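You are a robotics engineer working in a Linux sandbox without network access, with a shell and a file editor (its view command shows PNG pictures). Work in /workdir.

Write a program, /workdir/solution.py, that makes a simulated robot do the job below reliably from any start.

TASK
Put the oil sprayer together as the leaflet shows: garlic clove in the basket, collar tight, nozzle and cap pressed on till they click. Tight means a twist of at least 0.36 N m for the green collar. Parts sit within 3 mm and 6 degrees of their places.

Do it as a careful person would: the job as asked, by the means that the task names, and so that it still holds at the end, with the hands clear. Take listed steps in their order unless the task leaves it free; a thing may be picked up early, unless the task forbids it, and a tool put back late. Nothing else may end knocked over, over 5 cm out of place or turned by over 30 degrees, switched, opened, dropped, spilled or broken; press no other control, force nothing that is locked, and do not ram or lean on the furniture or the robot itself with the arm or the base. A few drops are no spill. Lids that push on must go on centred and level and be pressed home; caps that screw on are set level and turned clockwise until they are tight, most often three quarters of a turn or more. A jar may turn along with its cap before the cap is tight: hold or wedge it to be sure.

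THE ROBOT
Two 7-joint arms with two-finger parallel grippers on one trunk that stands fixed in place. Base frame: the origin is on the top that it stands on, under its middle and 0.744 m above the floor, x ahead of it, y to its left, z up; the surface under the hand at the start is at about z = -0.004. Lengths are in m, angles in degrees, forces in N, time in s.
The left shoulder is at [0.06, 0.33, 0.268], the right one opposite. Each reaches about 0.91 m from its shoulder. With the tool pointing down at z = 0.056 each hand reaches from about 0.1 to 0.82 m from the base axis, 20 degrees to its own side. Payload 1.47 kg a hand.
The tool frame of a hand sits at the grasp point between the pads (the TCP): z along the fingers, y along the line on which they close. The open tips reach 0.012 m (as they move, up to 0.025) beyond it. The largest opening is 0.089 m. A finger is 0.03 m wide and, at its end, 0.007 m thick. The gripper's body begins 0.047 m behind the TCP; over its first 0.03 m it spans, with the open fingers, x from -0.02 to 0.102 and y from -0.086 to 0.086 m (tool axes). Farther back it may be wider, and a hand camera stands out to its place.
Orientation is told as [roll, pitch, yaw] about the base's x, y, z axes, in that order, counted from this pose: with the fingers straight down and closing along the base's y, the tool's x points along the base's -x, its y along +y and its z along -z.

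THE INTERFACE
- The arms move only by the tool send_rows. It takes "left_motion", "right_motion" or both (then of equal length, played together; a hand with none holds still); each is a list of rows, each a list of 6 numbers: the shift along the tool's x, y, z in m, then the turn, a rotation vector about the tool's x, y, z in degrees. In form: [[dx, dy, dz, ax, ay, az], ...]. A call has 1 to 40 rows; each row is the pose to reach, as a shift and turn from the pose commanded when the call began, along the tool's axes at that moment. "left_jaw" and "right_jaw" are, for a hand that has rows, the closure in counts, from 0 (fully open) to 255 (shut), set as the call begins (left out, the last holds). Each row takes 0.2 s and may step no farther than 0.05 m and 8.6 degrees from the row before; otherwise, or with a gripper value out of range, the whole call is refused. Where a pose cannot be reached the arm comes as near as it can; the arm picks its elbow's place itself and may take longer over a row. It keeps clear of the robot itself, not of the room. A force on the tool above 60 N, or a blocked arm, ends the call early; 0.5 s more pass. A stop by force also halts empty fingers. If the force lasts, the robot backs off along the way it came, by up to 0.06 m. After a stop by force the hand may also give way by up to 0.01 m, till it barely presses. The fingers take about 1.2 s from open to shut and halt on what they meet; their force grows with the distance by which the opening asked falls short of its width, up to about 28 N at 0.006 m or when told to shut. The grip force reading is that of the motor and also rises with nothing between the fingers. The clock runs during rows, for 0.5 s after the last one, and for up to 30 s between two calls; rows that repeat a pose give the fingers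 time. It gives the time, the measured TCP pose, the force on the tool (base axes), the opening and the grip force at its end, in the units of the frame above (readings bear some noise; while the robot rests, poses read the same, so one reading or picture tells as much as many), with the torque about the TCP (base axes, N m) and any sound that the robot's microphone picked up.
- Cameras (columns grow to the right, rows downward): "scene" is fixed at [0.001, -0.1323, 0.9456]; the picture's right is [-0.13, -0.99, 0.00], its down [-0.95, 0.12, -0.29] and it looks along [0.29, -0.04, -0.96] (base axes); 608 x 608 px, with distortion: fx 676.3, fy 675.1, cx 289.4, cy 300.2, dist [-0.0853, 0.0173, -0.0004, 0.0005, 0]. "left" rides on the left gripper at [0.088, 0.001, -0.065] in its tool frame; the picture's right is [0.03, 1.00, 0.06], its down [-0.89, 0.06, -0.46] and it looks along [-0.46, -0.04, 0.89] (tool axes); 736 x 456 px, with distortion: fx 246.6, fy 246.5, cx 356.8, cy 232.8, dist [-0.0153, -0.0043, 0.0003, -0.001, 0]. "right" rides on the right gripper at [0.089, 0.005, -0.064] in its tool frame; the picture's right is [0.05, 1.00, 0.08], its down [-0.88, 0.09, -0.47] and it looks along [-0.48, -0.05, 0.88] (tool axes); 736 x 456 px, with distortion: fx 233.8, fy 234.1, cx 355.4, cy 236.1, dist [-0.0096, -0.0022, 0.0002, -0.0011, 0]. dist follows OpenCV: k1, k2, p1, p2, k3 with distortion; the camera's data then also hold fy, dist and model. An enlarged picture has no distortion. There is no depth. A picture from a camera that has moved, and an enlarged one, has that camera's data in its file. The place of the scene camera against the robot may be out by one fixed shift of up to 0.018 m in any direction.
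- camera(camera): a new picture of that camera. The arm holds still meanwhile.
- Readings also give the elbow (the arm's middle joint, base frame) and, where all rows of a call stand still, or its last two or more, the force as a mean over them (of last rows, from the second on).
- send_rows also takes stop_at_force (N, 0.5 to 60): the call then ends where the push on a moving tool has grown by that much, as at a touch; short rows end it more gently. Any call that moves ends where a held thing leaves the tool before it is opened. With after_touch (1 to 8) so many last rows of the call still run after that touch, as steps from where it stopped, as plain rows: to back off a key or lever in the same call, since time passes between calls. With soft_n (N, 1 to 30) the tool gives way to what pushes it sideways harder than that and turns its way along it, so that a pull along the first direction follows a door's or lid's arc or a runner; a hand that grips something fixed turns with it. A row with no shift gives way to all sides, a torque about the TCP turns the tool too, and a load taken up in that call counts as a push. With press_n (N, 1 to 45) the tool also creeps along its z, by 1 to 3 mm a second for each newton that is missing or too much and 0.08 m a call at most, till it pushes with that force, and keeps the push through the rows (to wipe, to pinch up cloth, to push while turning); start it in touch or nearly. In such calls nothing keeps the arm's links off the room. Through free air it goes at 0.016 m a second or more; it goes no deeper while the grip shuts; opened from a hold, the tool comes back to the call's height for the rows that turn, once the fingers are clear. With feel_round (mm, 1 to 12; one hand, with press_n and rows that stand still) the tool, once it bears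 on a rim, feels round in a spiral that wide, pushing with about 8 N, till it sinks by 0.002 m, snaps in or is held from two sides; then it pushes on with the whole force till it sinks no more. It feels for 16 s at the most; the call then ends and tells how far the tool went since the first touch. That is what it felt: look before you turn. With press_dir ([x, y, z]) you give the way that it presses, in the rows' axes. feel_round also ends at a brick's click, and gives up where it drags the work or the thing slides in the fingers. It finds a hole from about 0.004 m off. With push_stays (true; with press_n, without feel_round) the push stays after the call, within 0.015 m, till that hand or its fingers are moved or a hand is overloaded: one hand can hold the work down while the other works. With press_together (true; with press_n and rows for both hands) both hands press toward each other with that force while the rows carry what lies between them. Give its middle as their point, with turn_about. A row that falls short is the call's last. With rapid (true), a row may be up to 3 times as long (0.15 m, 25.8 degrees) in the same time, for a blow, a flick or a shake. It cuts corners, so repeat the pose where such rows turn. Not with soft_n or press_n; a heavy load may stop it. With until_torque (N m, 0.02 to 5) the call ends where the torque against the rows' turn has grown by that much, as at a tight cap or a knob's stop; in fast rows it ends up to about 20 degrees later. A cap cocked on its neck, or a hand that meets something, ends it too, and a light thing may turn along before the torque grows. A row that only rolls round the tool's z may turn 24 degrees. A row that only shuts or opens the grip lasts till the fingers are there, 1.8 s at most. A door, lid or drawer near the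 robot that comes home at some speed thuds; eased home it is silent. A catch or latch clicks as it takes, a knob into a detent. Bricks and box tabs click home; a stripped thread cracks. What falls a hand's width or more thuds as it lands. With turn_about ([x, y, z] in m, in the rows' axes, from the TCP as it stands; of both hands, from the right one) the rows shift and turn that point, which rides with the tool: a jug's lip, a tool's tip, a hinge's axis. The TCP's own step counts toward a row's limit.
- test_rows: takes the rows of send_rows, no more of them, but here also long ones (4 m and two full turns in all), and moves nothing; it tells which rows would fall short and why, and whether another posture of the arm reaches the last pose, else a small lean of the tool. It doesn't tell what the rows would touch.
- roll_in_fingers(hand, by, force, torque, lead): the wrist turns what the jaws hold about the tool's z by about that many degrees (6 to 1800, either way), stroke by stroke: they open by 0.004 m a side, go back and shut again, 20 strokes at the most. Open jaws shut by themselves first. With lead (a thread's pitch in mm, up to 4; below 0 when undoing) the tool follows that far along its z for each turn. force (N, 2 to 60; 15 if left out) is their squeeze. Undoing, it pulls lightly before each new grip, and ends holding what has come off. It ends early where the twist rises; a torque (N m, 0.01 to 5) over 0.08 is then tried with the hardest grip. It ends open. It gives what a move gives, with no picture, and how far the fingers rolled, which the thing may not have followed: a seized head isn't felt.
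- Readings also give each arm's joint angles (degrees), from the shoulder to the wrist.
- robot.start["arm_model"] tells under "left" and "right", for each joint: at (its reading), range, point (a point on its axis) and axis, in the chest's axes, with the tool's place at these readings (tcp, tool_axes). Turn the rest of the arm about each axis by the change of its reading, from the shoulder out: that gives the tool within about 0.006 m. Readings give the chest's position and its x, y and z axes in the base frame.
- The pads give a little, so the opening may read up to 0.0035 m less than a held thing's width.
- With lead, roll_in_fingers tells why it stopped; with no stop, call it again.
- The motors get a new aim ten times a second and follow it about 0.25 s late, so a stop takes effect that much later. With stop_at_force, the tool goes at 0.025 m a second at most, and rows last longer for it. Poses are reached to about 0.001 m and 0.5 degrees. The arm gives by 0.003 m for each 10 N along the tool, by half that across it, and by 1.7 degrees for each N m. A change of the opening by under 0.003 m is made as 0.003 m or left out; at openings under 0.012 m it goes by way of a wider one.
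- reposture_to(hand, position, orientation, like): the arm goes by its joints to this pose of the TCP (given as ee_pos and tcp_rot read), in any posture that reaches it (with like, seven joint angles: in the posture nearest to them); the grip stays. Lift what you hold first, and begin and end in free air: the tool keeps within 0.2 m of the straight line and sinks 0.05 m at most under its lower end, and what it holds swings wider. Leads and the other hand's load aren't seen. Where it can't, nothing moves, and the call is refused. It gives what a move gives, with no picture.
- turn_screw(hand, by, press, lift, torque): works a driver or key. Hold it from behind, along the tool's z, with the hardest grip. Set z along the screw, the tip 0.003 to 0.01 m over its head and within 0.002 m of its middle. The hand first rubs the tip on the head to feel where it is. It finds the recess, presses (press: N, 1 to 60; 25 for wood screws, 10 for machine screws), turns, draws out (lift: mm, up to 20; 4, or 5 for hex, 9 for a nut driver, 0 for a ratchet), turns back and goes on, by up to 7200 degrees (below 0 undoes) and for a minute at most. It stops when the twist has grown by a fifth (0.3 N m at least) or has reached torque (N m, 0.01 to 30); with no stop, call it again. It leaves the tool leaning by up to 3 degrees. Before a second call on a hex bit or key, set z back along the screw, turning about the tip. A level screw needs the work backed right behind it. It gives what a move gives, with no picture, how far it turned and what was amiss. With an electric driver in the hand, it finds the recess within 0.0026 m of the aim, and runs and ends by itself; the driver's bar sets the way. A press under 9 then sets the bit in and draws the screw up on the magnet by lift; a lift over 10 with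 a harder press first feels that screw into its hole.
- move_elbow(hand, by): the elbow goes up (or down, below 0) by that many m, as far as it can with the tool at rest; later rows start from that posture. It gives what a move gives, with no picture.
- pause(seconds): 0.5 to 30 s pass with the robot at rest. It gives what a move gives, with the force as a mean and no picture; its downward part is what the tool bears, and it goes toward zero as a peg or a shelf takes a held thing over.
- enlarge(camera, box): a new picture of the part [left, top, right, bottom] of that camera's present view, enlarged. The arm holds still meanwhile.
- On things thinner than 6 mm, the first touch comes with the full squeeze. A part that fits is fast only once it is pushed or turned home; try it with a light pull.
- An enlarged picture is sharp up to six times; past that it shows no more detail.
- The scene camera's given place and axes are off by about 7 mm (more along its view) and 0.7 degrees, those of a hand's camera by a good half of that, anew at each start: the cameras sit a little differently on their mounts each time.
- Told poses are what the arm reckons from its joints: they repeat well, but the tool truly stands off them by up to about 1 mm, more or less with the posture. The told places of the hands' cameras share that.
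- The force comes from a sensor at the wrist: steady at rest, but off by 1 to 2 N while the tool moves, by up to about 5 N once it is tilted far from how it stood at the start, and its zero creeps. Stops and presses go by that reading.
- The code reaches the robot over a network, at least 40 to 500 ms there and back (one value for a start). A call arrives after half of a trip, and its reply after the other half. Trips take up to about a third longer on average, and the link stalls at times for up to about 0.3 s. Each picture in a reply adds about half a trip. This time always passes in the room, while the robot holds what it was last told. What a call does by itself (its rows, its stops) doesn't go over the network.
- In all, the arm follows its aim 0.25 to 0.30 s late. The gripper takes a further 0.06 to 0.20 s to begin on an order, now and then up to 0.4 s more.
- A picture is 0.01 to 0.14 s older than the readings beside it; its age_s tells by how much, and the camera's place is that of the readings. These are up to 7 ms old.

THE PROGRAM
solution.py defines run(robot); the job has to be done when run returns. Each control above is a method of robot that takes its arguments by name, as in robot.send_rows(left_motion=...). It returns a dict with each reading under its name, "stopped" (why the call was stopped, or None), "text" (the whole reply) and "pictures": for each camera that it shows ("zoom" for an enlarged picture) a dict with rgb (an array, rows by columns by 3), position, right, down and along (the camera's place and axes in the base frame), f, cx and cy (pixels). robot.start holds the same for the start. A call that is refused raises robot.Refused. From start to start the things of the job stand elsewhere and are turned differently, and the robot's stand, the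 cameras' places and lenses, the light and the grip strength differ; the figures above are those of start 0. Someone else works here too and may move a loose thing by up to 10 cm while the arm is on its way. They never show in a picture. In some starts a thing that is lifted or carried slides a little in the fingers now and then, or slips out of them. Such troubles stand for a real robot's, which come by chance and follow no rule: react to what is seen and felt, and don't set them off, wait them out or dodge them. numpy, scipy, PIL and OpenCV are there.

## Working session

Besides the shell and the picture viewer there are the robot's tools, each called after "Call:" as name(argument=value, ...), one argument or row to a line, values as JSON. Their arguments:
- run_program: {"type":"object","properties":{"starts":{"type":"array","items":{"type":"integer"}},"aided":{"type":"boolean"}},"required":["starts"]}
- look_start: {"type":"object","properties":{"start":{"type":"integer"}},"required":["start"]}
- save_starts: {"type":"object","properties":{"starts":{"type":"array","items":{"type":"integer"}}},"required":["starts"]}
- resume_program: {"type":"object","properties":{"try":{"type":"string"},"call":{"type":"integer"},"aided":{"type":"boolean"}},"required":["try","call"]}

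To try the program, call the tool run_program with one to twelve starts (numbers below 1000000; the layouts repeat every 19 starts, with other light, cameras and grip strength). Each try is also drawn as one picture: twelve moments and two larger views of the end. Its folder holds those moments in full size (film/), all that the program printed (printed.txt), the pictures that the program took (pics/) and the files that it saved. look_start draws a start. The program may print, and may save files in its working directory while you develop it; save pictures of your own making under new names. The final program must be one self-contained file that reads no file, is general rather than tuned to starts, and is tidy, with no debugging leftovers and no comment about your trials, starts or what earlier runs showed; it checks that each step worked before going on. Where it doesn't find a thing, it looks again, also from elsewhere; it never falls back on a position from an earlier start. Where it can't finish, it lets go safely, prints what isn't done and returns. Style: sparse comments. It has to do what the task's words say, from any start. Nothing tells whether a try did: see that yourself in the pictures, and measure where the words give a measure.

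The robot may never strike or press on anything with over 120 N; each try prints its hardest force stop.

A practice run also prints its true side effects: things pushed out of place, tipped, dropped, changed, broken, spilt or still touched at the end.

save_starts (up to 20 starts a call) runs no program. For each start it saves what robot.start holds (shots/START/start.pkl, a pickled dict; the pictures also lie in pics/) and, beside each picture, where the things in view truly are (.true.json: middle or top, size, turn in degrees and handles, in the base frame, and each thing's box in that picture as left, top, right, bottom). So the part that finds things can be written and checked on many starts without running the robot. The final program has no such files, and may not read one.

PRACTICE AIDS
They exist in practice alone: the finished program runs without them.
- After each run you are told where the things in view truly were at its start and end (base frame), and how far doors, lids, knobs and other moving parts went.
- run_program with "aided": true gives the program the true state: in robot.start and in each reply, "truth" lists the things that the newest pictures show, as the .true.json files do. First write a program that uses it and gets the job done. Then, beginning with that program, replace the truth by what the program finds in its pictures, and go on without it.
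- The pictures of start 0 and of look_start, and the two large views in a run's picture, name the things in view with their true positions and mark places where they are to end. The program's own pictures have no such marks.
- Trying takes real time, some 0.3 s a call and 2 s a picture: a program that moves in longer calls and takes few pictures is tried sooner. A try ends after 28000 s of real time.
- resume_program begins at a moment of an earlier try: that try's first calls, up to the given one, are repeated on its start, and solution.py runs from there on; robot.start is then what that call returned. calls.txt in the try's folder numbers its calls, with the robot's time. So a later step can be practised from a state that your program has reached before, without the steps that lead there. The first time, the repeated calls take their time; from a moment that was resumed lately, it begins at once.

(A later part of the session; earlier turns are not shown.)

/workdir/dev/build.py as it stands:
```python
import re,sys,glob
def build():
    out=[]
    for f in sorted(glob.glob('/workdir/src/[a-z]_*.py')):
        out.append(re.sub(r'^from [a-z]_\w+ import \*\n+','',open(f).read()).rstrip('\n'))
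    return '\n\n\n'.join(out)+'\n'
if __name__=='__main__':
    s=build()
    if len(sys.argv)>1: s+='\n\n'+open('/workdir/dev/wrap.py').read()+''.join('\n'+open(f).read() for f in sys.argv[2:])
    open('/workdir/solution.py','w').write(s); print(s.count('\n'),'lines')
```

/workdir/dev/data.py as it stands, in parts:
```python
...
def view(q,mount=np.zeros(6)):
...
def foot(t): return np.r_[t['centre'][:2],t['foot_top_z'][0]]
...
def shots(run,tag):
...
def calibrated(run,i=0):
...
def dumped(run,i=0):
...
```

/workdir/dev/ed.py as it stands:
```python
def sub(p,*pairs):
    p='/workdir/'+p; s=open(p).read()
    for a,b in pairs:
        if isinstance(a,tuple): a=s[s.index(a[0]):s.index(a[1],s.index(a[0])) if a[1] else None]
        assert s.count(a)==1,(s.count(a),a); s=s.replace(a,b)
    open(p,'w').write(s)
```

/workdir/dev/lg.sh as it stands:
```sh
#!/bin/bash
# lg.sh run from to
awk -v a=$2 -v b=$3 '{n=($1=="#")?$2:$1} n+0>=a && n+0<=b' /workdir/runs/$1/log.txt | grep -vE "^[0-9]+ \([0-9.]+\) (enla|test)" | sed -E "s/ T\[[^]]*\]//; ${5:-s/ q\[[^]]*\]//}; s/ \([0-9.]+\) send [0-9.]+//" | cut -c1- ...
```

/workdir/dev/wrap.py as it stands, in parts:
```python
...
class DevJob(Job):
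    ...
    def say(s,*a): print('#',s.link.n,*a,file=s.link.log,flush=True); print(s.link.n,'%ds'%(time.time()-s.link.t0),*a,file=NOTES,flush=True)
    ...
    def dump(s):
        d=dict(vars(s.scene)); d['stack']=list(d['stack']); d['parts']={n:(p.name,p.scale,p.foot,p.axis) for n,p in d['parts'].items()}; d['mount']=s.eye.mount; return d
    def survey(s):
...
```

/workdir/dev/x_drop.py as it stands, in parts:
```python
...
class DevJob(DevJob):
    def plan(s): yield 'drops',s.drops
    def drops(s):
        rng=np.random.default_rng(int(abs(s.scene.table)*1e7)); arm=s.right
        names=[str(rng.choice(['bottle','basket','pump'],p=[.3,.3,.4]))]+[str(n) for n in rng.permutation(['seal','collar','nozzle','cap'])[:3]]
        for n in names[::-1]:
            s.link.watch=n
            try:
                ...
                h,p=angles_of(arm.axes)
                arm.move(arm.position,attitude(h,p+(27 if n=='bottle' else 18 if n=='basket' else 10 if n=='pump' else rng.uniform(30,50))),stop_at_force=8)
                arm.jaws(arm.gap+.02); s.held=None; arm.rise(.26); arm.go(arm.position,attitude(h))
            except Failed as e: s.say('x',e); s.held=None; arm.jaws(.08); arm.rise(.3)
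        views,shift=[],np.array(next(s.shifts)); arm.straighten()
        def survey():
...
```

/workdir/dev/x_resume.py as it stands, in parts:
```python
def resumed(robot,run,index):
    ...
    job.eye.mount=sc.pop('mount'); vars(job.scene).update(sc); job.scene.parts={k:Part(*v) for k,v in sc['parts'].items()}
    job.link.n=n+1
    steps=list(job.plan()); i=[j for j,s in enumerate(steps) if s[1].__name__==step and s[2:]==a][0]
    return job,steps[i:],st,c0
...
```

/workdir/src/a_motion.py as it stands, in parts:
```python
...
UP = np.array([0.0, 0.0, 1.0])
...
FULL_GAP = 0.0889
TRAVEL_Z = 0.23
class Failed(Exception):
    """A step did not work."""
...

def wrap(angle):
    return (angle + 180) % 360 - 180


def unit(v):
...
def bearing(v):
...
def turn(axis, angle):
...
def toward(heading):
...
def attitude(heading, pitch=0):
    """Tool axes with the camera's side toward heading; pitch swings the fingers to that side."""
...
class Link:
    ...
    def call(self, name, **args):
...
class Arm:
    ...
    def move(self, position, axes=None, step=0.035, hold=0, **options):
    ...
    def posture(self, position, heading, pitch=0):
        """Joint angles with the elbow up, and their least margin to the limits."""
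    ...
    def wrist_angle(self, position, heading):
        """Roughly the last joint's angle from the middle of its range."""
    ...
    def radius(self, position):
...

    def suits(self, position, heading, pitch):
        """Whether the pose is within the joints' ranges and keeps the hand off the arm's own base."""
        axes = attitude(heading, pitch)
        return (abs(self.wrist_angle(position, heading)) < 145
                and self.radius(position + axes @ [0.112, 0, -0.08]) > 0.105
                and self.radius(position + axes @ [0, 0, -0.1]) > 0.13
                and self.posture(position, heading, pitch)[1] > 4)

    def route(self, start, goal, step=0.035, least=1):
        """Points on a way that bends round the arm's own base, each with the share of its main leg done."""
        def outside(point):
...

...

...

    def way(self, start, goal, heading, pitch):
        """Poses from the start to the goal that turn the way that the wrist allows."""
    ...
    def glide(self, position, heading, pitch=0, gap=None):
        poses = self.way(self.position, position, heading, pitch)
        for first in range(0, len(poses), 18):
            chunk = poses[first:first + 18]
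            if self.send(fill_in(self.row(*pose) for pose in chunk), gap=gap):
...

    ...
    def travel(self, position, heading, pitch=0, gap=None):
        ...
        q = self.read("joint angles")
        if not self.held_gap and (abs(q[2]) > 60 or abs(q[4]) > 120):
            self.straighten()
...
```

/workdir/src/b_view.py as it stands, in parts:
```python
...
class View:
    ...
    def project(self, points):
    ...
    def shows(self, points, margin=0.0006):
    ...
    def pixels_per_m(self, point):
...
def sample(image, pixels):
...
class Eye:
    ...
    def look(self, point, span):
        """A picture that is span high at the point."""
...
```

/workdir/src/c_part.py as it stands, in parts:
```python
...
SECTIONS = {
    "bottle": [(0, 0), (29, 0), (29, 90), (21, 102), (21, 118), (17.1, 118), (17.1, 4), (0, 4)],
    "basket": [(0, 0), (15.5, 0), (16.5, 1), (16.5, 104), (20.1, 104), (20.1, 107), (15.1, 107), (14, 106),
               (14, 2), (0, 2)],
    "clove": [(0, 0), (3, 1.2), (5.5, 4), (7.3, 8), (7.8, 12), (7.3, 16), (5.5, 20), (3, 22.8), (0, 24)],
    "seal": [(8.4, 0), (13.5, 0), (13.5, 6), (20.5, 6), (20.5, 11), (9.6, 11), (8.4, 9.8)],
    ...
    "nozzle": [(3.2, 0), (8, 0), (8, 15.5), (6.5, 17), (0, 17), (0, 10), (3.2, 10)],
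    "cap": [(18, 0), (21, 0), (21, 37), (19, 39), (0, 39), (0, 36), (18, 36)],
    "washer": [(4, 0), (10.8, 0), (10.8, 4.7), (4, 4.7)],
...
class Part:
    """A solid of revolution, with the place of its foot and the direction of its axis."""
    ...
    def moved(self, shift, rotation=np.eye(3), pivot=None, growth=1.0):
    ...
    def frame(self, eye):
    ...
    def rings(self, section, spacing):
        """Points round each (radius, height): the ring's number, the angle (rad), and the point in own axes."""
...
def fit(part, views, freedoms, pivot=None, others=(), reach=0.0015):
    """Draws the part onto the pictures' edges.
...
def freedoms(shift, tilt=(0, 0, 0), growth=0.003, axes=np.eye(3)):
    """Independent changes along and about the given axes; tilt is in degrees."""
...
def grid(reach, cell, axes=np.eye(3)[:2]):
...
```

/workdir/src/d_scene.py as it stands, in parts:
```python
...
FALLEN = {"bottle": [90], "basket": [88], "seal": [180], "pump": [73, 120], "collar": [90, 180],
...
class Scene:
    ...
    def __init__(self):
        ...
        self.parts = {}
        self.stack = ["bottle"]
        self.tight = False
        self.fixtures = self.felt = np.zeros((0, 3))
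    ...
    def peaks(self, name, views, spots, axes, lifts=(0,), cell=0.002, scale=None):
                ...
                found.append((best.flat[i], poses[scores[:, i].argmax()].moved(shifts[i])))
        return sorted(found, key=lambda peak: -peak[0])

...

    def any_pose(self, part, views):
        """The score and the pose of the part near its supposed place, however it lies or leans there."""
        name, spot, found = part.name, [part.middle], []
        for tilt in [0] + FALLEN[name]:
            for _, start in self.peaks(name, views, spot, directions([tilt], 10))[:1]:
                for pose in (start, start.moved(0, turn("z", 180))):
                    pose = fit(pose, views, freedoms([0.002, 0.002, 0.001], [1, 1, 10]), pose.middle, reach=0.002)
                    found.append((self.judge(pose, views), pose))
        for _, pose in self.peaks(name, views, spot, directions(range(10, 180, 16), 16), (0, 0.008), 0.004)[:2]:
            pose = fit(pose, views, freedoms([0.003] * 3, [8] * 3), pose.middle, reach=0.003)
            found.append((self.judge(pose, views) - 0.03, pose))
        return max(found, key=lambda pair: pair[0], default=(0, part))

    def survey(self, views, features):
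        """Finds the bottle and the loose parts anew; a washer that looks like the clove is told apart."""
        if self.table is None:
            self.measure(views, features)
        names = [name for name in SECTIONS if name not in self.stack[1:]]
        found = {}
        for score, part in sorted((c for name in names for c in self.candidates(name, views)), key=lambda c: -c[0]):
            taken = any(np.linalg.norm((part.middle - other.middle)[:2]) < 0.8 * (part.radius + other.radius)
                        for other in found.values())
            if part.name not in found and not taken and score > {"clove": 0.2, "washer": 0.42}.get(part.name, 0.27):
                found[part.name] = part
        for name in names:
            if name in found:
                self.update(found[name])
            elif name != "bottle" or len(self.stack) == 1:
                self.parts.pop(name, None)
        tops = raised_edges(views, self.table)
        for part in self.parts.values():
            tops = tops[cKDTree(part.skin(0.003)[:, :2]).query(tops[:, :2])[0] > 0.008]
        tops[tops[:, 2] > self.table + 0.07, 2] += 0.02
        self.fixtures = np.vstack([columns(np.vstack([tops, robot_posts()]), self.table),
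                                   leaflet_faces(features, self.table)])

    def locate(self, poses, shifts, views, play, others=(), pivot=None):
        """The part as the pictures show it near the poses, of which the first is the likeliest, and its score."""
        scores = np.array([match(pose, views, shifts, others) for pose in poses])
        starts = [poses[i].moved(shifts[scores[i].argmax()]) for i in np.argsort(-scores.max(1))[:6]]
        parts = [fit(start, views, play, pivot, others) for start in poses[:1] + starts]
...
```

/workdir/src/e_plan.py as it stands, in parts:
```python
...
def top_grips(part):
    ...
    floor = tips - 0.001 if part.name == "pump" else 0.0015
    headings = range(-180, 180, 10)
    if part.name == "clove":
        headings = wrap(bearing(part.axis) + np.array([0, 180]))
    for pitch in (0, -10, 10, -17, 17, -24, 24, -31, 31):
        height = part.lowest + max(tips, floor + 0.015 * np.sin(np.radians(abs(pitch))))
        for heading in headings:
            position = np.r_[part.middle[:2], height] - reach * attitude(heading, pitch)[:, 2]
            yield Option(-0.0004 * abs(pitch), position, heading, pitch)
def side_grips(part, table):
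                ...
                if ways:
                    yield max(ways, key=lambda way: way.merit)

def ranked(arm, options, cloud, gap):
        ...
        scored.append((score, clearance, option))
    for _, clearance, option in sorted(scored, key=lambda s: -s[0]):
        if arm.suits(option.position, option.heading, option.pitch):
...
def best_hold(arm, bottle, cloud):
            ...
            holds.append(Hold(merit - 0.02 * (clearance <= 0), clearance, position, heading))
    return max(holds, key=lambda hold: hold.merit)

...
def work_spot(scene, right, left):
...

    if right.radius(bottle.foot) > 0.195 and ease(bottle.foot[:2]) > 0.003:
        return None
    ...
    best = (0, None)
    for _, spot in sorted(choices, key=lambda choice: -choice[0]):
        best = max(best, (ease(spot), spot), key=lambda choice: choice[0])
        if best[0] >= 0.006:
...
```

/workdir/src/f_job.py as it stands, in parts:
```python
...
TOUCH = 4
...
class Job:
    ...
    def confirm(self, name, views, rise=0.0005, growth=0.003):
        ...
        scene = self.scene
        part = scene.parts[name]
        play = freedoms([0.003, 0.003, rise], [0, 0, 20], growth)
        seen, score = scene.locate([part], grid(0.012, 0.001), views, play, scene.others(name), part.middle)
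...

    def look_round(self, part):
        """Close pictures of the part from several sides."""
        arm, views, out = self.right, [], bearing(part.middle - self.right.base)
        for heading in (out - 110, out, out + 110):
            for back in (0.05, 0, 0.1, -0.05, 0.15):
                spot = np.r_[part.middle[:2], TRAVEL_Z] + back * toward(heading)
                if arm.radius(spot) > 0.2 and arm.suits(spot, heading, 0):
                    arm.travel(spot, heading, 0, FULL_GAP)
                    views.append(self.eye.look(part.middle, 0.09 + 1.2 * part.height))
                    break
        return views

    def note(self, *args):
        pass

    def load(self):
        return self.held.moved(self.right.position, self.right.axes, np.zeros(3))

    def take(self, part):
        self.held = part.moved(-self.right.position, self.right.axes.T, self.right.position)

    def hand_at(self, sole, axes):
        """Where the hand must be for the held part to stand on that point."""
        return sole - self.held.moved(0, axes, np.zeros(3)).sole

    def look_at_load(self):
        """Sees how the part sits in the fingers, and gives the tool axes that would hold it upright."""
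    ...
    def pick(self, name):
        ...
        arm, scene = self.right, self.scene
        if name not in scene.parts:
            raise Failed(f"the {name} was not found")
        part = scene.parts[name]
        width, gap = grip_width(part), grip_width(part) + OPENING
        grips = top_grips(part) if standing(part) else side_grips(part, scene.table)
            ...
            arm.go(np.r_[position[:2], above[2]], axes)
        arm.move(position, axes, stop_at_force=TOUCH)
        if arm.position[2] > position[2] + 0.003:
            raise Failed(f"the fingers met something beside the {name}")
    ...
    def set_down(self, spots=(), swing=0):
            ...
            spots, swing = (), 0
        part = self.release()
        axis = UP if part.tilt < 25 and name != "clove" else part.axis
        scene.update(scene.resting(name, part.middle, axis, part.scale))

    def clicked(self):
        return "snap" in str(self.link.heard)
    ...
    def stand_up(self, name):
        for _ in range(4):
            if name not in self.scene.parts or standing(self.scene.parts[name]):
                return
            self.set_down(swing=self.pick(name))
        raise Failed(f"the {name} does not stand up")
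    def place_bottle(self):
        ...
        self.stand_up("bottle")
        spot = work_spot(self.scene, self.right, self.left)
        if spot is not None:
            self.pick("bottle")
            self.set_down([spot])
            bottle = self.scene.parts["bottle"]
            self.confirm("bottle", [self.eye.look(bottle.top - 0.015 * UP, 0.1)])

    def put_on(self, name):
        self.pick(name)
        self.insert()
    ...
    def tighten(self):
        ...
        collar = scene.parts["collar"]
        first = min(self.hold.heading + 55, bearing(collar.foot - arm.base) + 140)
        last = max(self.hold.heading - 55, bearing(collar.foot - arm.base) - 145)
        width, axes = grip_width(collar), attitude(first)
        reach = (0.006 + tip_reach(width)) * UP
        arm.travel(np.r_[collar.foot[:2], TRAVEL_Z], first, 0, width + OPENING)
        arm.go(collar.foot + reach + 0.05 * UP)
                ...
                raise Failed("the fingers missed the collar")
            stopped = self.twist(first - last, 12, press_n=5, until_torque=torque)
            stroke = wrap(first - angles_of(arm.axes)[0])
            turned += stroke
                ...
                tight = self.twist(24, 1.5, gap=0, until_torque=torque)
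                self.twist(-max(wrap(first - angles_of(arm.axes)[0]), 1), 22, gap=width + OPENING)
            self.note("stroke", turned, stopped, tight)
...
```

```bash
cd /workdir && cat > /tmp/f2.py <<'E'
import sys,time; sys.path.insert(0,'/workdir/dev')
from data import *
from d_scene import *
cv2.setNumThreads(1)
for d in sorted(glob.glob('/workdir/runs/027_*'))[int(sys.argv[1])::2]:
    r=os.path.basename(d); sc=dumped(r)
    for n in FALLEN:
        S=shots(r,n+' look_round')
        if not S: continue
        V=[view(q,q['mount']) for q in S]; t=S[-1]['truth'][n]; t0=time.time()
        p=sc.resting(n,np.array(t['centre'])+.003,UP); o=[]
        for tilt in [0]+FALLEN[n]:
            b=[]
            for _,st in sc.peaks(n,V,[p.middle],directions([tilt],10))[:1]:
                for pose in (st,st.moved(0,turn('z',180))):
                    pose=fit(pose,V,freedoms([.002,.002,.001],[1,1,10]),pose.middle,reach=.002); b.append(sc.judge(pose,V))
            o.append('%d:'%tilt+'/'.join('%.2f'%x for x in b[:1+(tilt%180>0)]))
        s,q=sc.any_pose(p,V)
        print(r[-2:],n,len(V),t['tilt'],'-> %.2f t%.0f'%(s,q.tilt),np.round((q.middle-t['centre'])*1000,1),*o,'%.0fs'%(time.time()-t0),flush=True)
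E
(OMP_NUM_THREADS=1 python /tmp/f2.py 0 > /tmp/f0.txt 2>&1 & OMP_NUM_THREADS=1 python /tmp/f2.py 1 > /tmp/f1.txt 2>&1; wait); cat /tmp/f0.txt /tmp/f1.txt | sort -k2,2
cat > /tmp/w.py <<'E'
import sys; sys.path.insert(0,'/workdir/dev')
from data import *
ims=[]
V,m,P,T=calibrated('025_start11',1); t=T['nozzle']
for v in [v for v in V if v.shows(np.array([t['centre']]))[0]][:6]:
    q=v.project(np.array(t['centre'])); ims.append(cv2.resize(cv2.getRectSubPix(v.rgb,(100,100),tuple(q)),None,fx=1.75,fy=1.75,interpolation=cv2.INTER_CUBIC))
for r,n in (('027_start59','cap'),('027_start59','seal')):
  for q in shots(r,n+' look_round'):
    v=view(q,q['mount']); ims.append(cv2.resize(cv2.getRectSubPix(v.rgb,(280,280),tuple(v.project(np.array(q['truth'][n]['centre'])))),(175,175),interpolation=cv2.INTER_AREA))
ims+= [0*ims[0]]*(-len(ims)%6)
cv2.imwrite('/tmp/w.png',np.vstack([np.hstack(ims[i:i+6]) for i in range(0,len(ims),6)])[...,::-1])
E
python /tmp/w.py
```

```text
52 basket 3 0 -> 0.61 t0 [ 0.8 -0.6  0.2] 0:0.61 88:0.07/0.05 2s
55 basket 3 0 -> 0.56 t0 [-1.3  0.3  1.1] 0:0.56 88:0.08/0.08 2s
61 basket 3 0 -> 0.55 t0 [0.4 0.6 0.7] 0:0.55 88:0.10/0.07 2s
51 bottle 1 0 -> 0.19 t90 [-18.6 -23.3 -29.6] 0:0.13 90:0.19/0.16 1s
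57 bottle 3 0 -> 0.59 t0 [ 0.7  1.1 -0.1] 0:0.59 90:0.10/0.09 2s
52 cap 3 90 -> 0.30 t90 [ 0.  -1.3 -0.1] 0:0.12 90:0.24/0.30 180:0.12 2s
54 cap 1 90 -> 0.54 t92 [ 0.6 -0.3 -1.4] 0:0.29 90:0.46/0.54 180:0.26 1s
55 cap 3 90 -> 0.53 t90 [-1.1 -0.1  0.2] 0:0.18 90:0.53/0.43 180:0.14 2s
56 cap 1 90 -> 0.50 t90 [0.8 0.7 0.4] 0:0.18 90:0.50/0.45 180:0.18 1s
57 cap 1 90 -> 0.47 t92 [ 0.8 -0.7 -0.9] 0:0.24 90:0.42/0.47 180:0.21 1s
59 cap 3 180 -> 0.47 t0 [0.2 0.1 1.7] 0:0.47 90:0.21/0.22 180:0.45 2s
61 cap 3 90 -> 0.47 t89 [ 0.2  0.7 -1.5] 0:0.21 90:0.47/0.38 180:0.16 2s
51 collar 3 177 -> 0.46 t180 [ -1.1 -10.5  -2.7] 0:0.26 90:0.16/0.15 180:0.46 3s
52 collar 3 180 -> 0.50 t180 [-0.  -1.3 -0.3] 0:0.19 90:0.14/0.02 180:0.50 3s
56 collar 3 180 -> 0.54 t180 [-0.4  0.2 -0.3] 0:0.27 90:0.22/0.11 180:0.54 3s
57 collar 3 180 -> 0.55 t180 [ 1.  -0.4 -1.1] 0:0.24 90:0.17/0.14 180:0.55 3s
59 collar 3 90 -> 0.42 t90 [ 0.4 -0.6  0.7] 0:-0.24 90:0.42/0.08 180:-0.10 3s
51 nozzle 3 90 -> 0.44 t91 [ 1.  -0.8 -0.6] 0:0.24 90:0.44/0.44 180:0.21 2s
54 nozzle 3 90 -> 0.51 t90 [ 0.2 -0.3 -0.5] 0:0.26 90:0.45/0.51 180:0.26 2s
55 nozzle 3 90 -> 0.40 t90 [-1.1  0.  -0.2] 0:0.26 90:0.40/0.38 180:0.22 1s
57 nozzle 3 90 -> 0.50 t90 [ 0.5  0.4 -1.2] 0:0.30 90:0.47/0.50 180:0.30 1s
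61 nozzle 3 90 -> 0.50 t90 [ 0.9  0.7 -0.9] 0:0.25 90:0.50/0.46 180:0.22 2s
54 pump 3 73 -> 0.48 t73 [-0.5  0.3 -0.4] 0:-0.13 73:0.48/0.09 120:0.13/-0.07 2s
56 pump 3 73 -> 0.47 t73 [-0.2 -0.9 -0.7] 0:0.07 73:0.47/0.09 120:0.14/0.02 2s
57 pump 3 73 -> 0.46 t73 [ 0.6 -0.1 -0.4] 0:0.07 73:0.46/0.08 120:0.14/0.03 2s
59 pump 3 73 -> 0.46 t73 [ 0.1 -0.5  0.6] 0:-0.41 73:0.46/0.08 120:0.10/-0.17 2s
51 seal 3 0 -> 0.60 t0 [17.2  9.7  0.2] 0:0.60 180:0.34 2s
52 seal 3 0 -> 0.65 t0 [ 0.3 -1.7 -0.4] 0:0.65 180:0.30 2s
54 seal 3 0 -> 0.67 t0 [ 0.4 -0.3 -0.9] 0:0.67 180:0.38 2s
55 seal 3 0 -> 0.66 t0 [-1.2 -0.1  0.4] 0:0.66 180:0.30 1s
56 seal 3 149 -> 0.53 t149 [-1.7 -0.3  2.5] 0:0.25 180:0.25 1s
59 seal 3 180 -> 0.61 t180 [ 0.3 -0.2  0.4] 0:0.56 180:0.61 1s
61 seal 3 180 -> 0.59 t180 [ 0.5 -0.  -0.3] 0:0.54 180:0.59 2s
```

View /tmp/w.png

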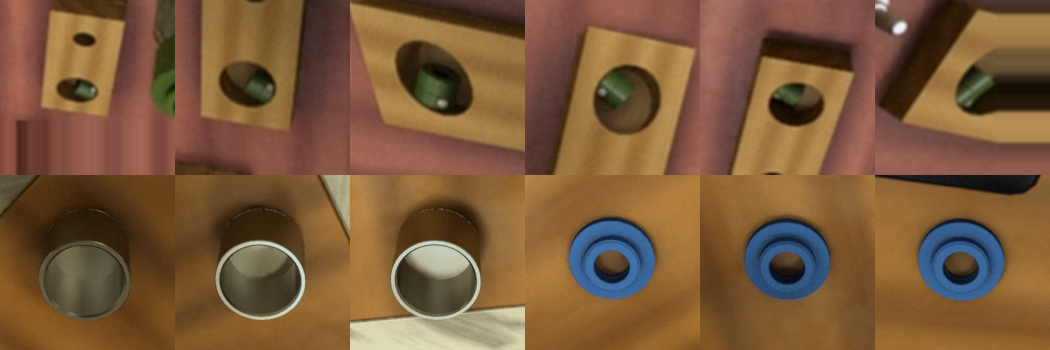

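```bash
cd /workdir && cat > /tmp/w.py <<'E'
import sys; sys.path.insert(0,'/workdir/dev')
from data import *
ims=[]
for r,n,tag,w in (('027_start59','cap','pick',330),('027_start52','cap','pick',330),('027_start55','cap','pick',330),('027_start52','cap','look_round',260),('027_start61','cap','look_round',260),('027_start51','nozzle','look_round',160),('027_start57','nozzle','look_round',160),('027_start55','nozzle','look_round',160),('027_start54','nozzle','look_round',160)):
  for q in shots(r,n+' '+tag):
    v=view(q,q['mount']); c=np.array(q['truth'][n]['centre']); w=int(v.pixels_per_m(c)*(.075 if n=='cap' else .035)); ims.append(cv2.resize(cv2.getRectSubPix(v.rgb,(w,w),tuple(v.project(c))),(175,175),interpolation=cv2.INTER_AREA))
ims+= [0*ims[0]]*(-len(ims)%6)
cv2.imwrite('/tmp/w.png',np.vstack([np.hstack(ims[i:i+6]) for i in range(0,len(ims),6)])[...,::-1])
E
python /tmp/w.py
```

```text
(no output)
```

View /tmp/w.png

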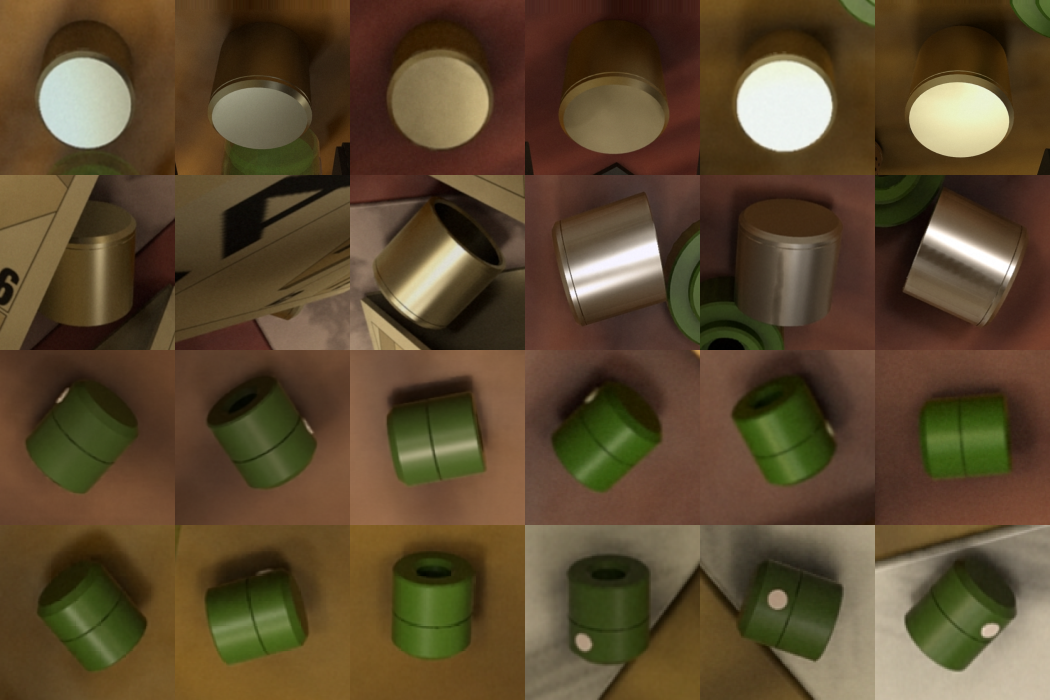

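```bash
cd /workdir && cat >> src/c_part.py <<'E'


def roughness(part, views):
    """How clearly edges cross the part's top, which is plain; its other end is not."""
    radii = part.section[part.section[:, 1] == part.height, 0]
    radii = np.arange(1.2 * radii.min() + 0.001, radii.max() - 0.0018, 0.001)
    points = part.top + part.rings(np.column_stack([radii, 0 * radii]), 0.001)[2] @ part.frame(UP).T
    facing = [view for view in views if len(points) and unit(view.origin - part.top) @ part.axis > 0.25]
    edges = [np.hypot(*sample(view.edges(2.4), view.project(points)[None]).T[:2]) for view in facing]
    return np.mean([np.percentile(edge, 90) for edge in edges] or [0])
E
sed -i 's/"cap": \[(18, 0), (21, 0), (21, 37), (19, 39), (0, 39), (0, 36), (18, 36)\]/"cap": [(18.5, 0), (21, 0), (21, 37), (19, 39), (0, 39), (0, 36), (18.5, 36)]/' src/c_part.py
sed -i "s/b.append(sc.judge(pose,V))/b.append('%.2f r%.2f'%(sc.judge(pose,V),roughness(pose,V)))/; s/'%.2f'%x for x in b/x for x in b/; s/    for n in FALLEN:/    for n in ('seal','nozzle','cap'):/" /tmp/f2.py
(OMP_NUM_THREADS=1 python /tmp/f2.py 0 > /tmp/f0.txt 2>&1 & OMP_NUM_THREADS=1 python /tmp/f2.py 1 > /tmp/f1.txt 2>&1; wait); cat /tmp/f0.txt /tmp/f1.txt | sort -k2,2 | sed -E 's/\[[^]]*\]//'
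```

```text
52 cap 3 90 -> 0.30 t90  0:0.12 r0.75 90:0.24 r0.74/0.30 r0.52 180:0.12 r0.00 2s
54 cap 1 90 -> 0.54 t92  0:0.29 r0.83 90:0.46 r0.00/0.54 r0.00 180:0.27 r0.00 1s
55 cap 3 90 -> 0.54 t90  0:0.18 r0.83 90:0.54 r0.00/0.43 r0.68 180:0.15 r0.00 2s
56 cap 1 90 -> 0.50 t90  0:0.18 r0.70 90:0.50 r0.15/0.44 r0.00 180:0.18 r0.00 1s
57 cap 1 90 -> 0.47 t92  0:0.24 r0.81 90:0.42 r0.00/0.47 r0.00 180:0.21 r0.00 1s
59 cap 3 180 -> 0.48 t180  0:0.47 r0.64 90:0.21 r0.51/0.22 r0.51 180:0.48 r0.00 2s
61 cap 3 90 -> 0.47 t89  0:0.21 r0.82 90:0.47 r0.12/0.37 r0.00 180:0.18 r0.00 2s
51 nozzle 3 90 -> 0.44 t91  0:0.24 r0.75 90:0.44 r0.76/0.44 r0.20 180:0.21 r0.00 2s
54 nozzle 3 90 -> 0.51 t90  0:0.26 r0.80 90:0.45 r0.73/0.51 r0.17 180:0.26 r0.00 2s
55 nozzle 3 90 -> 0.40 t90  0:0.26 r0.79 90:0.40 r0.28/0.38 r0.84 180:0.22 r0.00 1s
57 nozzle 3 90 -> 0.50 t90  0:0.30 r0.86 90:0.47 r0.61/0.50 r0.28 180:0.30 r0.00 1s
61 nozzle 3 90 -> 0.50 t90  0:0.25 r0.86 90:0.50 r0.00/0.46 r0.71 180:0.22 r0.00 2s
51 seal 3 0 -> 0.60 t0  0:0.60 r0.02 180:0.34 r0.00 2s
52 seal 3 0 -> 0.65 t0  0:0.65 r0.19 180:0.30 r0.00 2s
54 seal 3 0 -> 0.67 t0  0:0.67 r0.07 180:0.38 r0.00 2s
55 seal 3 0 -> 0.66 t0  0:0.66 r0.03 180:0.30 r0.00 2s
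56 seal 3 149 -> 0.53 t149  0:0.25 r0.79 180:0.25 r0.00 2s
59 seal 3 180 -> 0.61 t180  0:0.56 r0.73 180:0.61 r0.00 2s
61 seal 3 180 -> 0.59 t180  0:0.54 r0.68 180:0.59 r0.00 2s
```

```bash
cd /workdir && python - <<'E'
import json,glob,collections
C=collections.Counter()
for f in glob.glob('shots/*/pics/*scene*.true.json')+glob.glob('shots/*/*scene*.true.json'):
    T=json.load(open(f)); T=T if isinstance(T,list) else T.get('things',T)
    for t in T:
        if t['name'] in ('garlic oil bottle','infuser basket','peeled garlic clove','blue seal','white pump','green collar','green nozzle','steel cap'): C[t['name'],t.get('tilt')]+=1
print(C)
E
cat > /tmp/e.py <<'E'
import sys; sys.path.insert(0,'/workdir/dev')
from ed import sub
sub('src/c_part.py',('''    facing = [view for view in views if len(points) and unit(view.origin - part.top) @ part.axis > 0.25]
''','''    facing = [view for view in views
              if len(points) and view.pixels_per_m(part.top) > 2400 and unit(view.origin - part.top) @ part.axis > 0.25]
'''),('"""How clearly edges cross the part\'s top, which','"""How clearly close pictures show edges on the part\'s top, which'))
sub('src/d_scene.py',
('''        self.stack = ["bottle"]
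''','''        self.guesses = {}  # likely places of the parts that have been disturbed
        self.stack = ["bottle"]
'''),
(('    def any_pose(','        tops = raised_edges('),'''    def any_pose(self, part, views):
        """The score and the pose of the part near its supposed place, however it lies or leans there."""
        name, spot, found = part.name, [part.middle], []
        for tilt in [0] + FALLEN[name]:
            for _, start in self.peaks(name, views, spot, directions([tilt], 10))[:1]:
                play = freedoms([0.002, 0.002, 0.001], [1, 1, 10])
                found += [(0, fit(start.moved(0, turn("z", by)), views, play, start.middle)) for by in (0, 180)]
        for _, start in self.peaks(name, views, spot, directions(range(10, 180, 16), 16), (0, 0.008), 0.004)[:2]:
            found.append((-0.03, fit(start, views, freedoms([0.003] * 3, [8] * 3), start.middle, reach=0.003)))
        return max(((bias + self.judge(pose, views) - 0.4 * max(roughness(pose, views) - 0.35, 0), pose)
                    for bias, pose in found), key=first, default=(0, part))

    def undisturbed(self, score, part):
        before = self.parts.get(part.name, part)
        return score > 0.32 and part.name not in self.guesses and np.linalg.norm(part.middle - before.middle) < 0.006

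    def survey(self, views, features):
        """Finds the bottle and the loose parts anew; a washer that looks like the clove is told apart."""
        if self.table is None:
            self.measure(views, features)
        names = [name for name in SECTIONS if name not in self.stack[1:]]
        candidates, found = [], {}
        for name in names:
            upright = self.candidates(name, views)
            loose = name in FALLEN and len(self.group(name)) == 1
            if loose and not any(self.undisturbed(*candidate) for candidate in upright):
                self.guesses[name] = []
                upright += self.fallen(name, views)
            candidates += upright
        for score, part in sorted(candidates, key=first, reverse=True):
            guesses = self.guesses.get(part.name, [])
            taken = any(np.linalg.norm((part.middle - other.middle)[:2]) < 0.6 * (part.radius + other.radius)
                        for other in [*found.values(), *guesses])
            if not taken and score > {"clove": 0.2, "washer": 0.36}.get(part.name, 0.22):
                found.setdefault(part.name, part)
                guesses.append(part)
        for name in names:
            if name in found:
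                self.update(found[name])
            elif len(self.group(name)) == 1:
                self.parts.pop(name, None)
'''),
('sorted(found, key=lambda peak: -peak[0])','sorted(found, key=first, reverse=True)'))
sub('src/a_motion.py',('''def wrap(angle):''','''def first(items):
    return items[0]


def wrap(angle):'''),('''        for first in range(0, len(poses), 18):
            chunk = poses[first:first + 18]''','''        for start in range(0, len(poses), 18):
            chunk = poses[start:start + 18]'''))
sub('src/e_plan.py',
('''    headings = range(-180, 180, 10)
    if part.name == "clove":
        headings = wrap(bearing(part.axis) + np.array([0, 180]))
''','''    middle, headings = part.foot + tips * part.axis, range(-180, 180, 10)
    if part.name == "clove":
        middle, headings = part.middle, wrap(bearing(part.axis) + np.array([0, 180]))
'''),
('position = np.r_[part.middle[:2], height] - reach','position = np.r_[middle[:2], height] - reach'),
('if right.radius(bottle.foot) > 0.195 and','if bottle.tilt < 2.5 and right.radius(bottle.foot) > 0.195 and'),
('sorted(scored, key=lambda s: -s[0])','sorted(scored, key=first, reverse=True)'),
('sorted(choices, key=lambda choice: -choice[0])','sorted(choices, key=first, reverse=True)'),
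('key=lambda choice: choice[0])','key=first)'),('key=lambda way: way.merit','key=first'),('key=lambda hold: hold.merit','key=first'))
sub('src/f_job.py',
(('    def look_round(','    def note('),'''    def look_round(self, part):
        """Close pictures of the part from several sides."""
        arm, cloud, views = self.right, self.scene.cloud(), []
        for side in bearing(part.middle - arm.base) + np.array([-110, 0, 110]):
            options = [Option(-0.1 * np.linalg.norm(off), np.r_[part.middle[:2], TRAVEL_Z] + 0.05 * toward(side) + off,
                              side, 0) for off in grid(0.15, 0.03)]
            options = [option for option in options if arm.radius(option.position) > 0.2]
            for _, best in islice(ranked(arm, options, cloud, FULL_GAP), 1):
                arm.travel(best.position, side, 0, 0.03)
                views.append(self.eye.look(part.middle, 0.09 + 1.2 * part.height))
        return views

    def examine(self, name):
        """Makes sure where and how a part lies that has been disturbed."""
        scene, best = self.scene, (0, None)
        for guess in scene.guesses[name][:3]:
            best = max(best, scene.any_pose(guess, self.look_round(guess)), key=first)
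            self.note("examine", best[1], best[0])
            if best[0] > 0.42:
                break
        if best[0] < 0.28:
            raise Failed(f"the {name} was not found")
        del scene.guesses[name]
        scene.update(best[1])

'''),
('''            if name not in self.scene.parts or standing(self.scene.parts[name]):
                return
''','''            if name in self.scene.guesses:
                self.examine(name)
            if name not in self.scene.parts:
                raise Failed(f"the {name} was not found")
            if standing(self.scene.parts[name]):
                return
'''),
('''        if name not in scene.parts:
            raise Failed(f"the {name} was not found")
        part = scene.parts[name]
        width''','''        part = scene.parts[name]
        width'''),
('''        arm.move(position, axes, stop_at_force=TOUCH)
''','''        if name in FALLEN:
            scene.guesses[name] = [seen]
        arm.move(position, axes, stop_at_force=TOUCH)
'''),
('''        part = self.release()
        axis = UP if part.tilt < 25 and name != "clove" else part.axis
        scene.update(scene.resting(name, part.middle, axis, part.scale))
''','''        part = self.release()
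        scene.update(part)
        if name in FALLEN:
            scene.guesses[name] = [part]
'''),
('''        spot = work_spot(self.scene, self.right, self.left)
        if spot is not None:
            self.pick("bottle")
            self.set_down([spot])
            bottle = self.scene.parts["bottle"]
            self.confirm("bottle", [self.eye.look(bottle.top - 0.015 * UP, 0.1)])
''','''        spot = work_spot(self.scene, self.right, self.left)
        if spot is not None:
            self.pick("bottle")
            self.set_down([spot])
            self.examine("bottle")
            bottle = self.scene.parts["bottle"]
            if bottle.tilt > 2.5 or np.linalg.norm(bottle.foot[:2] - spot) > 0.01:
                raise Failed("the bottle does not stand in its place")
'''),
('''        first = min(self.hold''','''        start = min(self.hold'''),
('''        last = max(self.hold''','''        end = max(self.hold'''),
('attitude(first)','attitude(start)'),('TRAVEL_Z], first, 0','TRAVEL_Z], start, 0'),('first - last','start - end'),
('stroke = wrap(first -','stroke = wrap(start -'),('max(wrap(first -','max(wrap(start -'))
E
python /tmp/e.py; cat >> dev/x_resume.py <<'E'
FRESH=()
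_resumed=resumed
def resumed(*a):
    r=_resumed(*a)
    if FRESH:
        for n in FRESH: r[0].scene.guesses[n]=[]
        r[0].survey()
    return r
E
python dev/res.py 025_start45; echo "FRESH=('basket',)" > /tmp/x.py; python dev/res.py 025_start45 2 1 /tmp/x.py
```

```text
Counter({('garlic oil bottle', 0): 40, ('infuser basket', 0): 40, ('peeled garlic clove', 0): 40, ('blue seal', 0): 40, ('white pump', 0): 40, ('green collar', 0): 40, ('green nozzle', 0): 40, ('steel cap', 0): 40})
0:place_bottle @29 | 1:install basket@45 | 2:install basket@84 | 3:install basket@113 | 4:install basket@141 | 5:install basket@169 | 6:install basket@198
1710 lines
call (84, 'install', ('basket',))
```

Call:
resume_program(
  try="025_start45",
  call=56,
  aided=true,
)

```text
start 45: the program crashed; ended at 402 s after 114 calls; force stops 0; side effects: none; picture: runs/028_start45/film.png
truly, at the start (base frame, m): garlic oil bottle middle [0.296, -0.433, 0.051], turned 162.0 degrees; infuser basket middle [0.353, -0.513, 0.046], turned -16.0 degrees; peeled garlic clove middle [0.361, -0.334, -0.001], turned 31.0 degrees; blue seal middle [0.375, -0.237, -0.002], turned 27.0 degrees; white pump middle [0.185, -0.36, 0.028], turned -18.0 degrees; green collar middle [0.229, -0.587, 0.008], turned -175.0 degrees; green nozzle middle [0.258, -0.375, 0.001], turned -144.0 degrees; steel cap middle [0.229, -0.463, 0.012], turned 64.0 degrees; threaded spindle middle [0.318, -0.095, 0.052], turned 80.0 degrees; pasta press leaflet middle [0.486, 0.108, 0.131], turned -86.0 degrees; spindle holder middle [0.318, -0.095, 0.008], turned -100.0 degrees; red hand grip middle [0.3, 0.018, -0.001], turned -101.0 degrees; black thumb nut middle [0.242, -0.076, 0.001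], turned 94.0 degrees; bronze press head middle [0.2, 0.001, 0.007], turned 94.0 degrees; bronze washer middle [0.207, -0.11, -0.006], turned -110.0 degrees; pasta press stand middle [0.266, 0.153, 0.036], turned -79.0 degrees
truly, at the end (base frame, m): garlic oil bottle middle [0.241, -0.181, 0.051], turned -145.0 degrees; infuser basket middle [0.24, -0.181, 0.06], turned 61.0 degrees; peeled garlic clove middle [0.361, -0.334, -0.001], turned 31.0 degrees; blue seal middle [0.375, -0.237, -0.002], turned 27.0 degrees; white pump middle [0.185, -0.36, 0.028], turned -18.0 degrees; green collar middle [0.229, -0.587, 0.008], turned -175.0 degrees; green nozzle middle [0.258, -0.375, 0.001], turned -144.0 degrees; steel cap middle [0.229, -0.463, 0.012], turned 64.0 degrees; threaded spindle middle [0.318, -0.095, 0.052], turned 80.0 degrees; pump holder middle [0.298, -0.245, 0.02], turned -81.0 degrees; spindle holder middle [0.318, -0.095, 0.008], turned -100.0 degrees; bronze washer middle [0.207, -0.11, -0.006], turned -110.0 degrees; black thumb nut middle [0.242, -0.076, 0.001], turned 94.0 degrees; bronze press head middle [0.2, 0.001, 0.007], turned 94.0 degrees; red hand grip middle [0.3, 0.018, -0.001], turned -101.0 degrees; oil sprayer leaflet middle [0.521, -0.34, 0.131], turned -86.0 degrees
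Trouble: the right hand fell short of its goal.
Traceback (most recent call last):
  File "solution.py", line 1698, in run
    pickle.dump(DevJob.scenes,open('scenes.pkl','wb')); print(' '*3000)
    ~~~~~~~~~~~^^^^^^^^^^^^^^^^^^^^^^^^^^^^^^^^^^^^^^^
_pickle.PicklingError: Can't pickle <class '<run_path>.Part'>: import of module '<run_path>' failed
```

```bash
cd /workdir && cut -c1-200 runs/028_*/notes.txt
```

```text
113 77s SURVEY table -0.0073 k 1.008 true -0.0080 1.008 missing [] basket k1.001 tilt 88.5 (88) err[-0.8 -0.0 -1.3]
113 77s STEP install basket
119 96s examine basket k1.003 tilt 88.2 (88) err[0.5 0.4 -0.8] 0.4245
122 100s grip 0.01826 [319.1 -600.1 23.0] h-111 p-30 s88
123 101s confirm basket k1.003 tilt 88.2 (88) err[-1.0 0.1 -0.7] 0.4399
125 105s confirm basket k1.010 tilt 88.2 (88) err[-2.0 0.3 -0.5] 0.5049
127 108s carry 0.025 [332.6 -530.1 66.6] h-52 p58 s0
130 114s held basket k1.010 tilt 0.8 (0) err[0.9 0.6 -0.2] 0.452 moved[-0.9 -0.4 0.2]
143 126s TROUBLE the right hand fell short of its goal
172 217s SURVEY table -0.0073 k 1.008 true -0.0080 1.008 missing []
172 217s STEP install basket
178 240s examine basket k1.006 tilt 0.2 (0) err[0.6 0.1 0.2] 0.5276
180 243s grip 0.025 [339.1 -539.5 115.8] h-40 p0 s0
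181 244s confirm basket k1.007 tilt 0.2 (0) err[-0.1 0.7 0.3] 0.6116
183 247s confirm basket k1.007 tilt 0.2 (0) err[-0.0 0.7 0.3] 0.5317
185 250s carry 0.025 [240.4 -180.3 134.4] h-30 p0 s0
190 259s confirm bottle k0.999 tilt 0.0 (0) err[0.4 0.3 1.5] 0.5288
191 260s held basket k1.007 tilt 0.5 (0) err[-0.3 0.4 -0.0] 0.5947 moved[0.1 0.4 -0.3]
193 266s lowered basket k1.007 tilt 0.5 (0) err[-0.3 0.4 -0.5] 0.002931 (0, 0)
197 270s inspect basket k1.008 tilt 0.5 (0) err[-0.3 -0.1 -0.6] 0.6304 moved[0.3 -1.2 -1.2]
198 271s END bas[-1.0 0.0 -0.1] t0 clo[120.0 -153.0 -16.1] t0 BAD sea[134.0 -56.0 -116.0] t0 BAD pum[-56.0 -179.0 -86.7] t0 BAD col[-12.0 -406.0 -108.9] t0 BAD noz[17.0 -194.0 -148.6] t0 BAD cap[-12.0
```

```bash
cd /workdir && python - <<'E'
import sys; sys.path.insert(0,'/workdir/dev')
from ed import sub
sub('dev/wrap.py',("d['mount']=s.eye.mount; return d","d['mount']=s.eye.mount; d['guesses']={n:[(p.name,p.scale,p.foot,p.axis) for p in g] for n,g in d['guesses'].items()}; return d"))
sub('dev/x_resume.py',("    job.link.n=n+1\n","    job.link.n=n+1; job.scene.guesses={k:[Part(*v) for v in g] for k,g in sc.get('guesses',{}).items()}\n"))
E
dev/lg.sh 028_start45 125 150 170 's/basket//'
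```

```text
# 125 confirm  k1.010 tilt 88.2 (88) err[-2.0 0.3 -0.5] 0.5049
126 r [320.4 -598.4 23.2] [0.1 -29.9 68.4] F[-0.2 -0.4 0.5] g45.5 q[-34 20 -23 132 39 56 24]    325 -586 11 y-21.0 t88
127 r [320.5 -598.7 23.4] [0.0 -29.8 68.4] F[-0.2 -0.2 1.4] g33.2 q[-34 20 -23 132 39 56 24]    325 -586 11 y-21.0 t88
# 127 carry 0.025 [332.6 -530.1 66.6] h-52 p58 s0
128 r [320.4 -599.0 87.7] [0.4 -30.2 68.2] F[0.1 -0.3 -0.1] g33.2 q[-33 10 -26 132 31 64 32]    325 -586 75 y-21.0 t88
129 r [332.4 -530.0 87.4] [-0.2 58.5 128.6] F[-0.2 -0.3 0.1] g32.3 q[-33 -17 6 174 -147 37 167]    339 -538 72 y50.0 t0
# 130 held  k1.010 tilt 0.8 (0) err[0.9 0.6 -0.2] 0.452 moved[-0.9 -0.4 0.2]
131 r [332.5 -530.0 77.0] [0.1 57.9 128.9] F[-0.1 -0.1 0.1] g32.3 q[-32 -14 6 173 -147 39 168]    339 -539 62 y50.0 t0
132 r [331.7 -531.2 77.1] [0.1 57.9 128.8] F[-0.2 -0.3 0.0] g32.3 q[-32 -14 6 174 -148 39 169]    338 -540 62 y50.0 t0
133 r [332.3 -530.1 77.1] [0.1 57.9 128.8] F[-0.3 -0.2 0.1] g32.3 q[-32 -14 6 173 -147 39 168]    339 -539 62 y50.0 t0
134 r [332.8 -531.7 77.1] [0.0 57.9 128.8] F[-0.2 -0.1 0.0] g32.3 q[-32 -14 6 173 -148 39 169]    339 -540 62 y50.0 t0
135 r [333.3 -531.8 61.5] [0.0 57.9 128.8] F[-0.1 0.1 0.6] g32.3 q[-32 -8 6 173 -149 44 172] row 4: touch   340 -540 46 y50.0 t0
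136 r [332.6 -531.5 61.6] [0.0 58.0 128.8] F[-0.2 -0.1 0.4] g34.3 q[-32 -8 6 173 -149 44 172]    339 -540 46 y51.0 t0
137 r [332.6 -531.5 61.5] [0.0 58.0 128.8] F[-0.1 0.0 0.4] g44.4 q[-32 -8 6 173 -149 44 172]    339 -540 46 y51.0 t0
138 r [333.3 -530.9 145.4] [0.1 58.0 128.8] F[-0.3 -0.2 0.3] g44.4 q[-37 -34 4 173 -138 20 151]    339 -540 46 y51.0 t0
139 r [333.8 -531.3 229.4] [0.5 57.9 129.0] F[-0.2 -0.2 0.2] g44.4 q[-63 -53 18 168 -119 -9 130]    339 -540 46 y51.0 t0
140 r [313.3 -551.8 229.6] [0.1 26.5 76.8] F[0.1 -0.1 0.3] g30.4 q[-152 -94 51 132 -113 -95 175]  {'right hand out of reach, approached as far as the arm can': 'row 9 (ro
141 r [312.8 -552.4 229.7] [0.1 26.4 76.9] F[-0.1 -0.1 0.4] g30.4 q[-152 -94 51 132 -113 -95 175]  {'right hand out of reach, approached as far as the arm can': 'row 1 (r
142 r [311.9 -551.7 229.9] [-0.2 25.9 76.8] F[-0.1 -0.1 0.3] g30.4 q[-152 -94 51 132 -113 -95 175]  {'right hand out of reach, approached as far as the arm can': 'row 1 (
143 r [311.7 -552.7 229.8] [-0.1 26.0 76.3] F[0.0 -0.2 0.2] g30.4 q[-152 -94 51 132 -113 -95 175]  {'right hand out of reach, approached as far as the arm can': 'row 1 (r
# 143 TROUBLE the right hand fell short of its goal
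144 r [309.3 -553.7 265.0] [-0.3 25.8 76.3] F[-0.1 -0.2 0.3] g30.4 q[-153 -88 48 127 -117 -95 176]  {'right hand out of reach, approached as far as the arm can': 'row 2 (
145 r [308.1 -554.1 283.3] [-0.3 25.9 76.9] F[-0.1 -0.3 0.3] g30.4 q[-153 -85 47 125 -119 -95 175]  {'right hand out of reach, approached as far as the arm can': 'row 1 (
146 (4.4) repo 275.0 r [310.2 -550.5 359.9] [0.1 -0.2 90.1] F[-0.1 -0.3 0.5] g30.4 q[-41 -28 -0 121 -0 86 49]    339 -540 46 y51.0 t0
147 r [279.9 -584.6 289.8] [-0.2 0.0 89.9] F[0.1 -0.4 0.4] g88.9 q[-43 -28 -5 133 -2 75 43]    339 -540 46 y51.0 t0
149 r [329.7 -425.3 289.8] [0.1 25.5 90.2] F[0.0 -0.4 0.4] g88.9 q[-35 -49 26 147 -5 71 75]    339 -540 46 y51.0 t0
```

```bash
cd /workdir && cat > /tmp/e.py <<'E'
import sys; sys.path.insert(0,'/workdir/dev')
from ed import sub
sub('src/a_motion.py',
(('    def suits(','    def route('),'''    def suits(self, position, heading, pitch):
        """Whether the pose keeps the hand off the arm's own base, the joints in range and the wrist bent."""
        axes = attitude(heading, pitch)
        if (abs(self.wrist_angle(position, heading)) > 145 or self.radius(position + axes @ [0.112, 0, -0.08]) < 0.105
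                or self.radius(position + axes @ [0, 0, -0.1]) < 0.13):
            return False
        q, margin = self.posture(position, heading, pitch)
        return margin > 4 and q[5] > 15 and abs(q[4]) < 100

'''),
('abs(q[4]) > 120):','abs(q[4]) > 100 or q[5] < 10):'))
sub('dev/x_drop.py',
("    def plan(s): yield 'drops',s.drops\n","""    def plan(s):
        yield 'drops',s.drops
        for n in FALLEN: yield n,s.stand_up,n
    def result(s):
        s.link.call('camera',camera='scene'); s.say('END',*['%s t%s'%(n,s.link.truth[n]['tilt']) for n in FALLEN])
"""),
("p=[.3,.3,.4]))]+[str(n) for n in rng.permutation(['seal','collar','nozzle','cap'])[:3]]","p=[.3,.3,.4]))]+[str(n) for n in rng.permutation(['seal','collar','nozzle','cap'])[:2]]"),
("(27 if n=='bottle' else 18 if n=='basket' else 10","(50 if n=='bottle' else 40 if n=='basket' else 10"),
(("        views,shift=[]",None),"        s.survey()\n"))
E
python /tmp/e.py; python dev/build.py dev dev/x_drop.py; python -c "
import pickle;print(pickle.load(open('shots/0/start.pkl','rb'))['arm_model']['right']['range'])"
```

```text
1695 lines
[[-175.0, 175.0], [-116.0, 118.0], [-175.0, 175.0], [-3.0, 181.0], [-175.0, 175.0], [-95.0, 178.0], [-175.0, 175.0]]
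```

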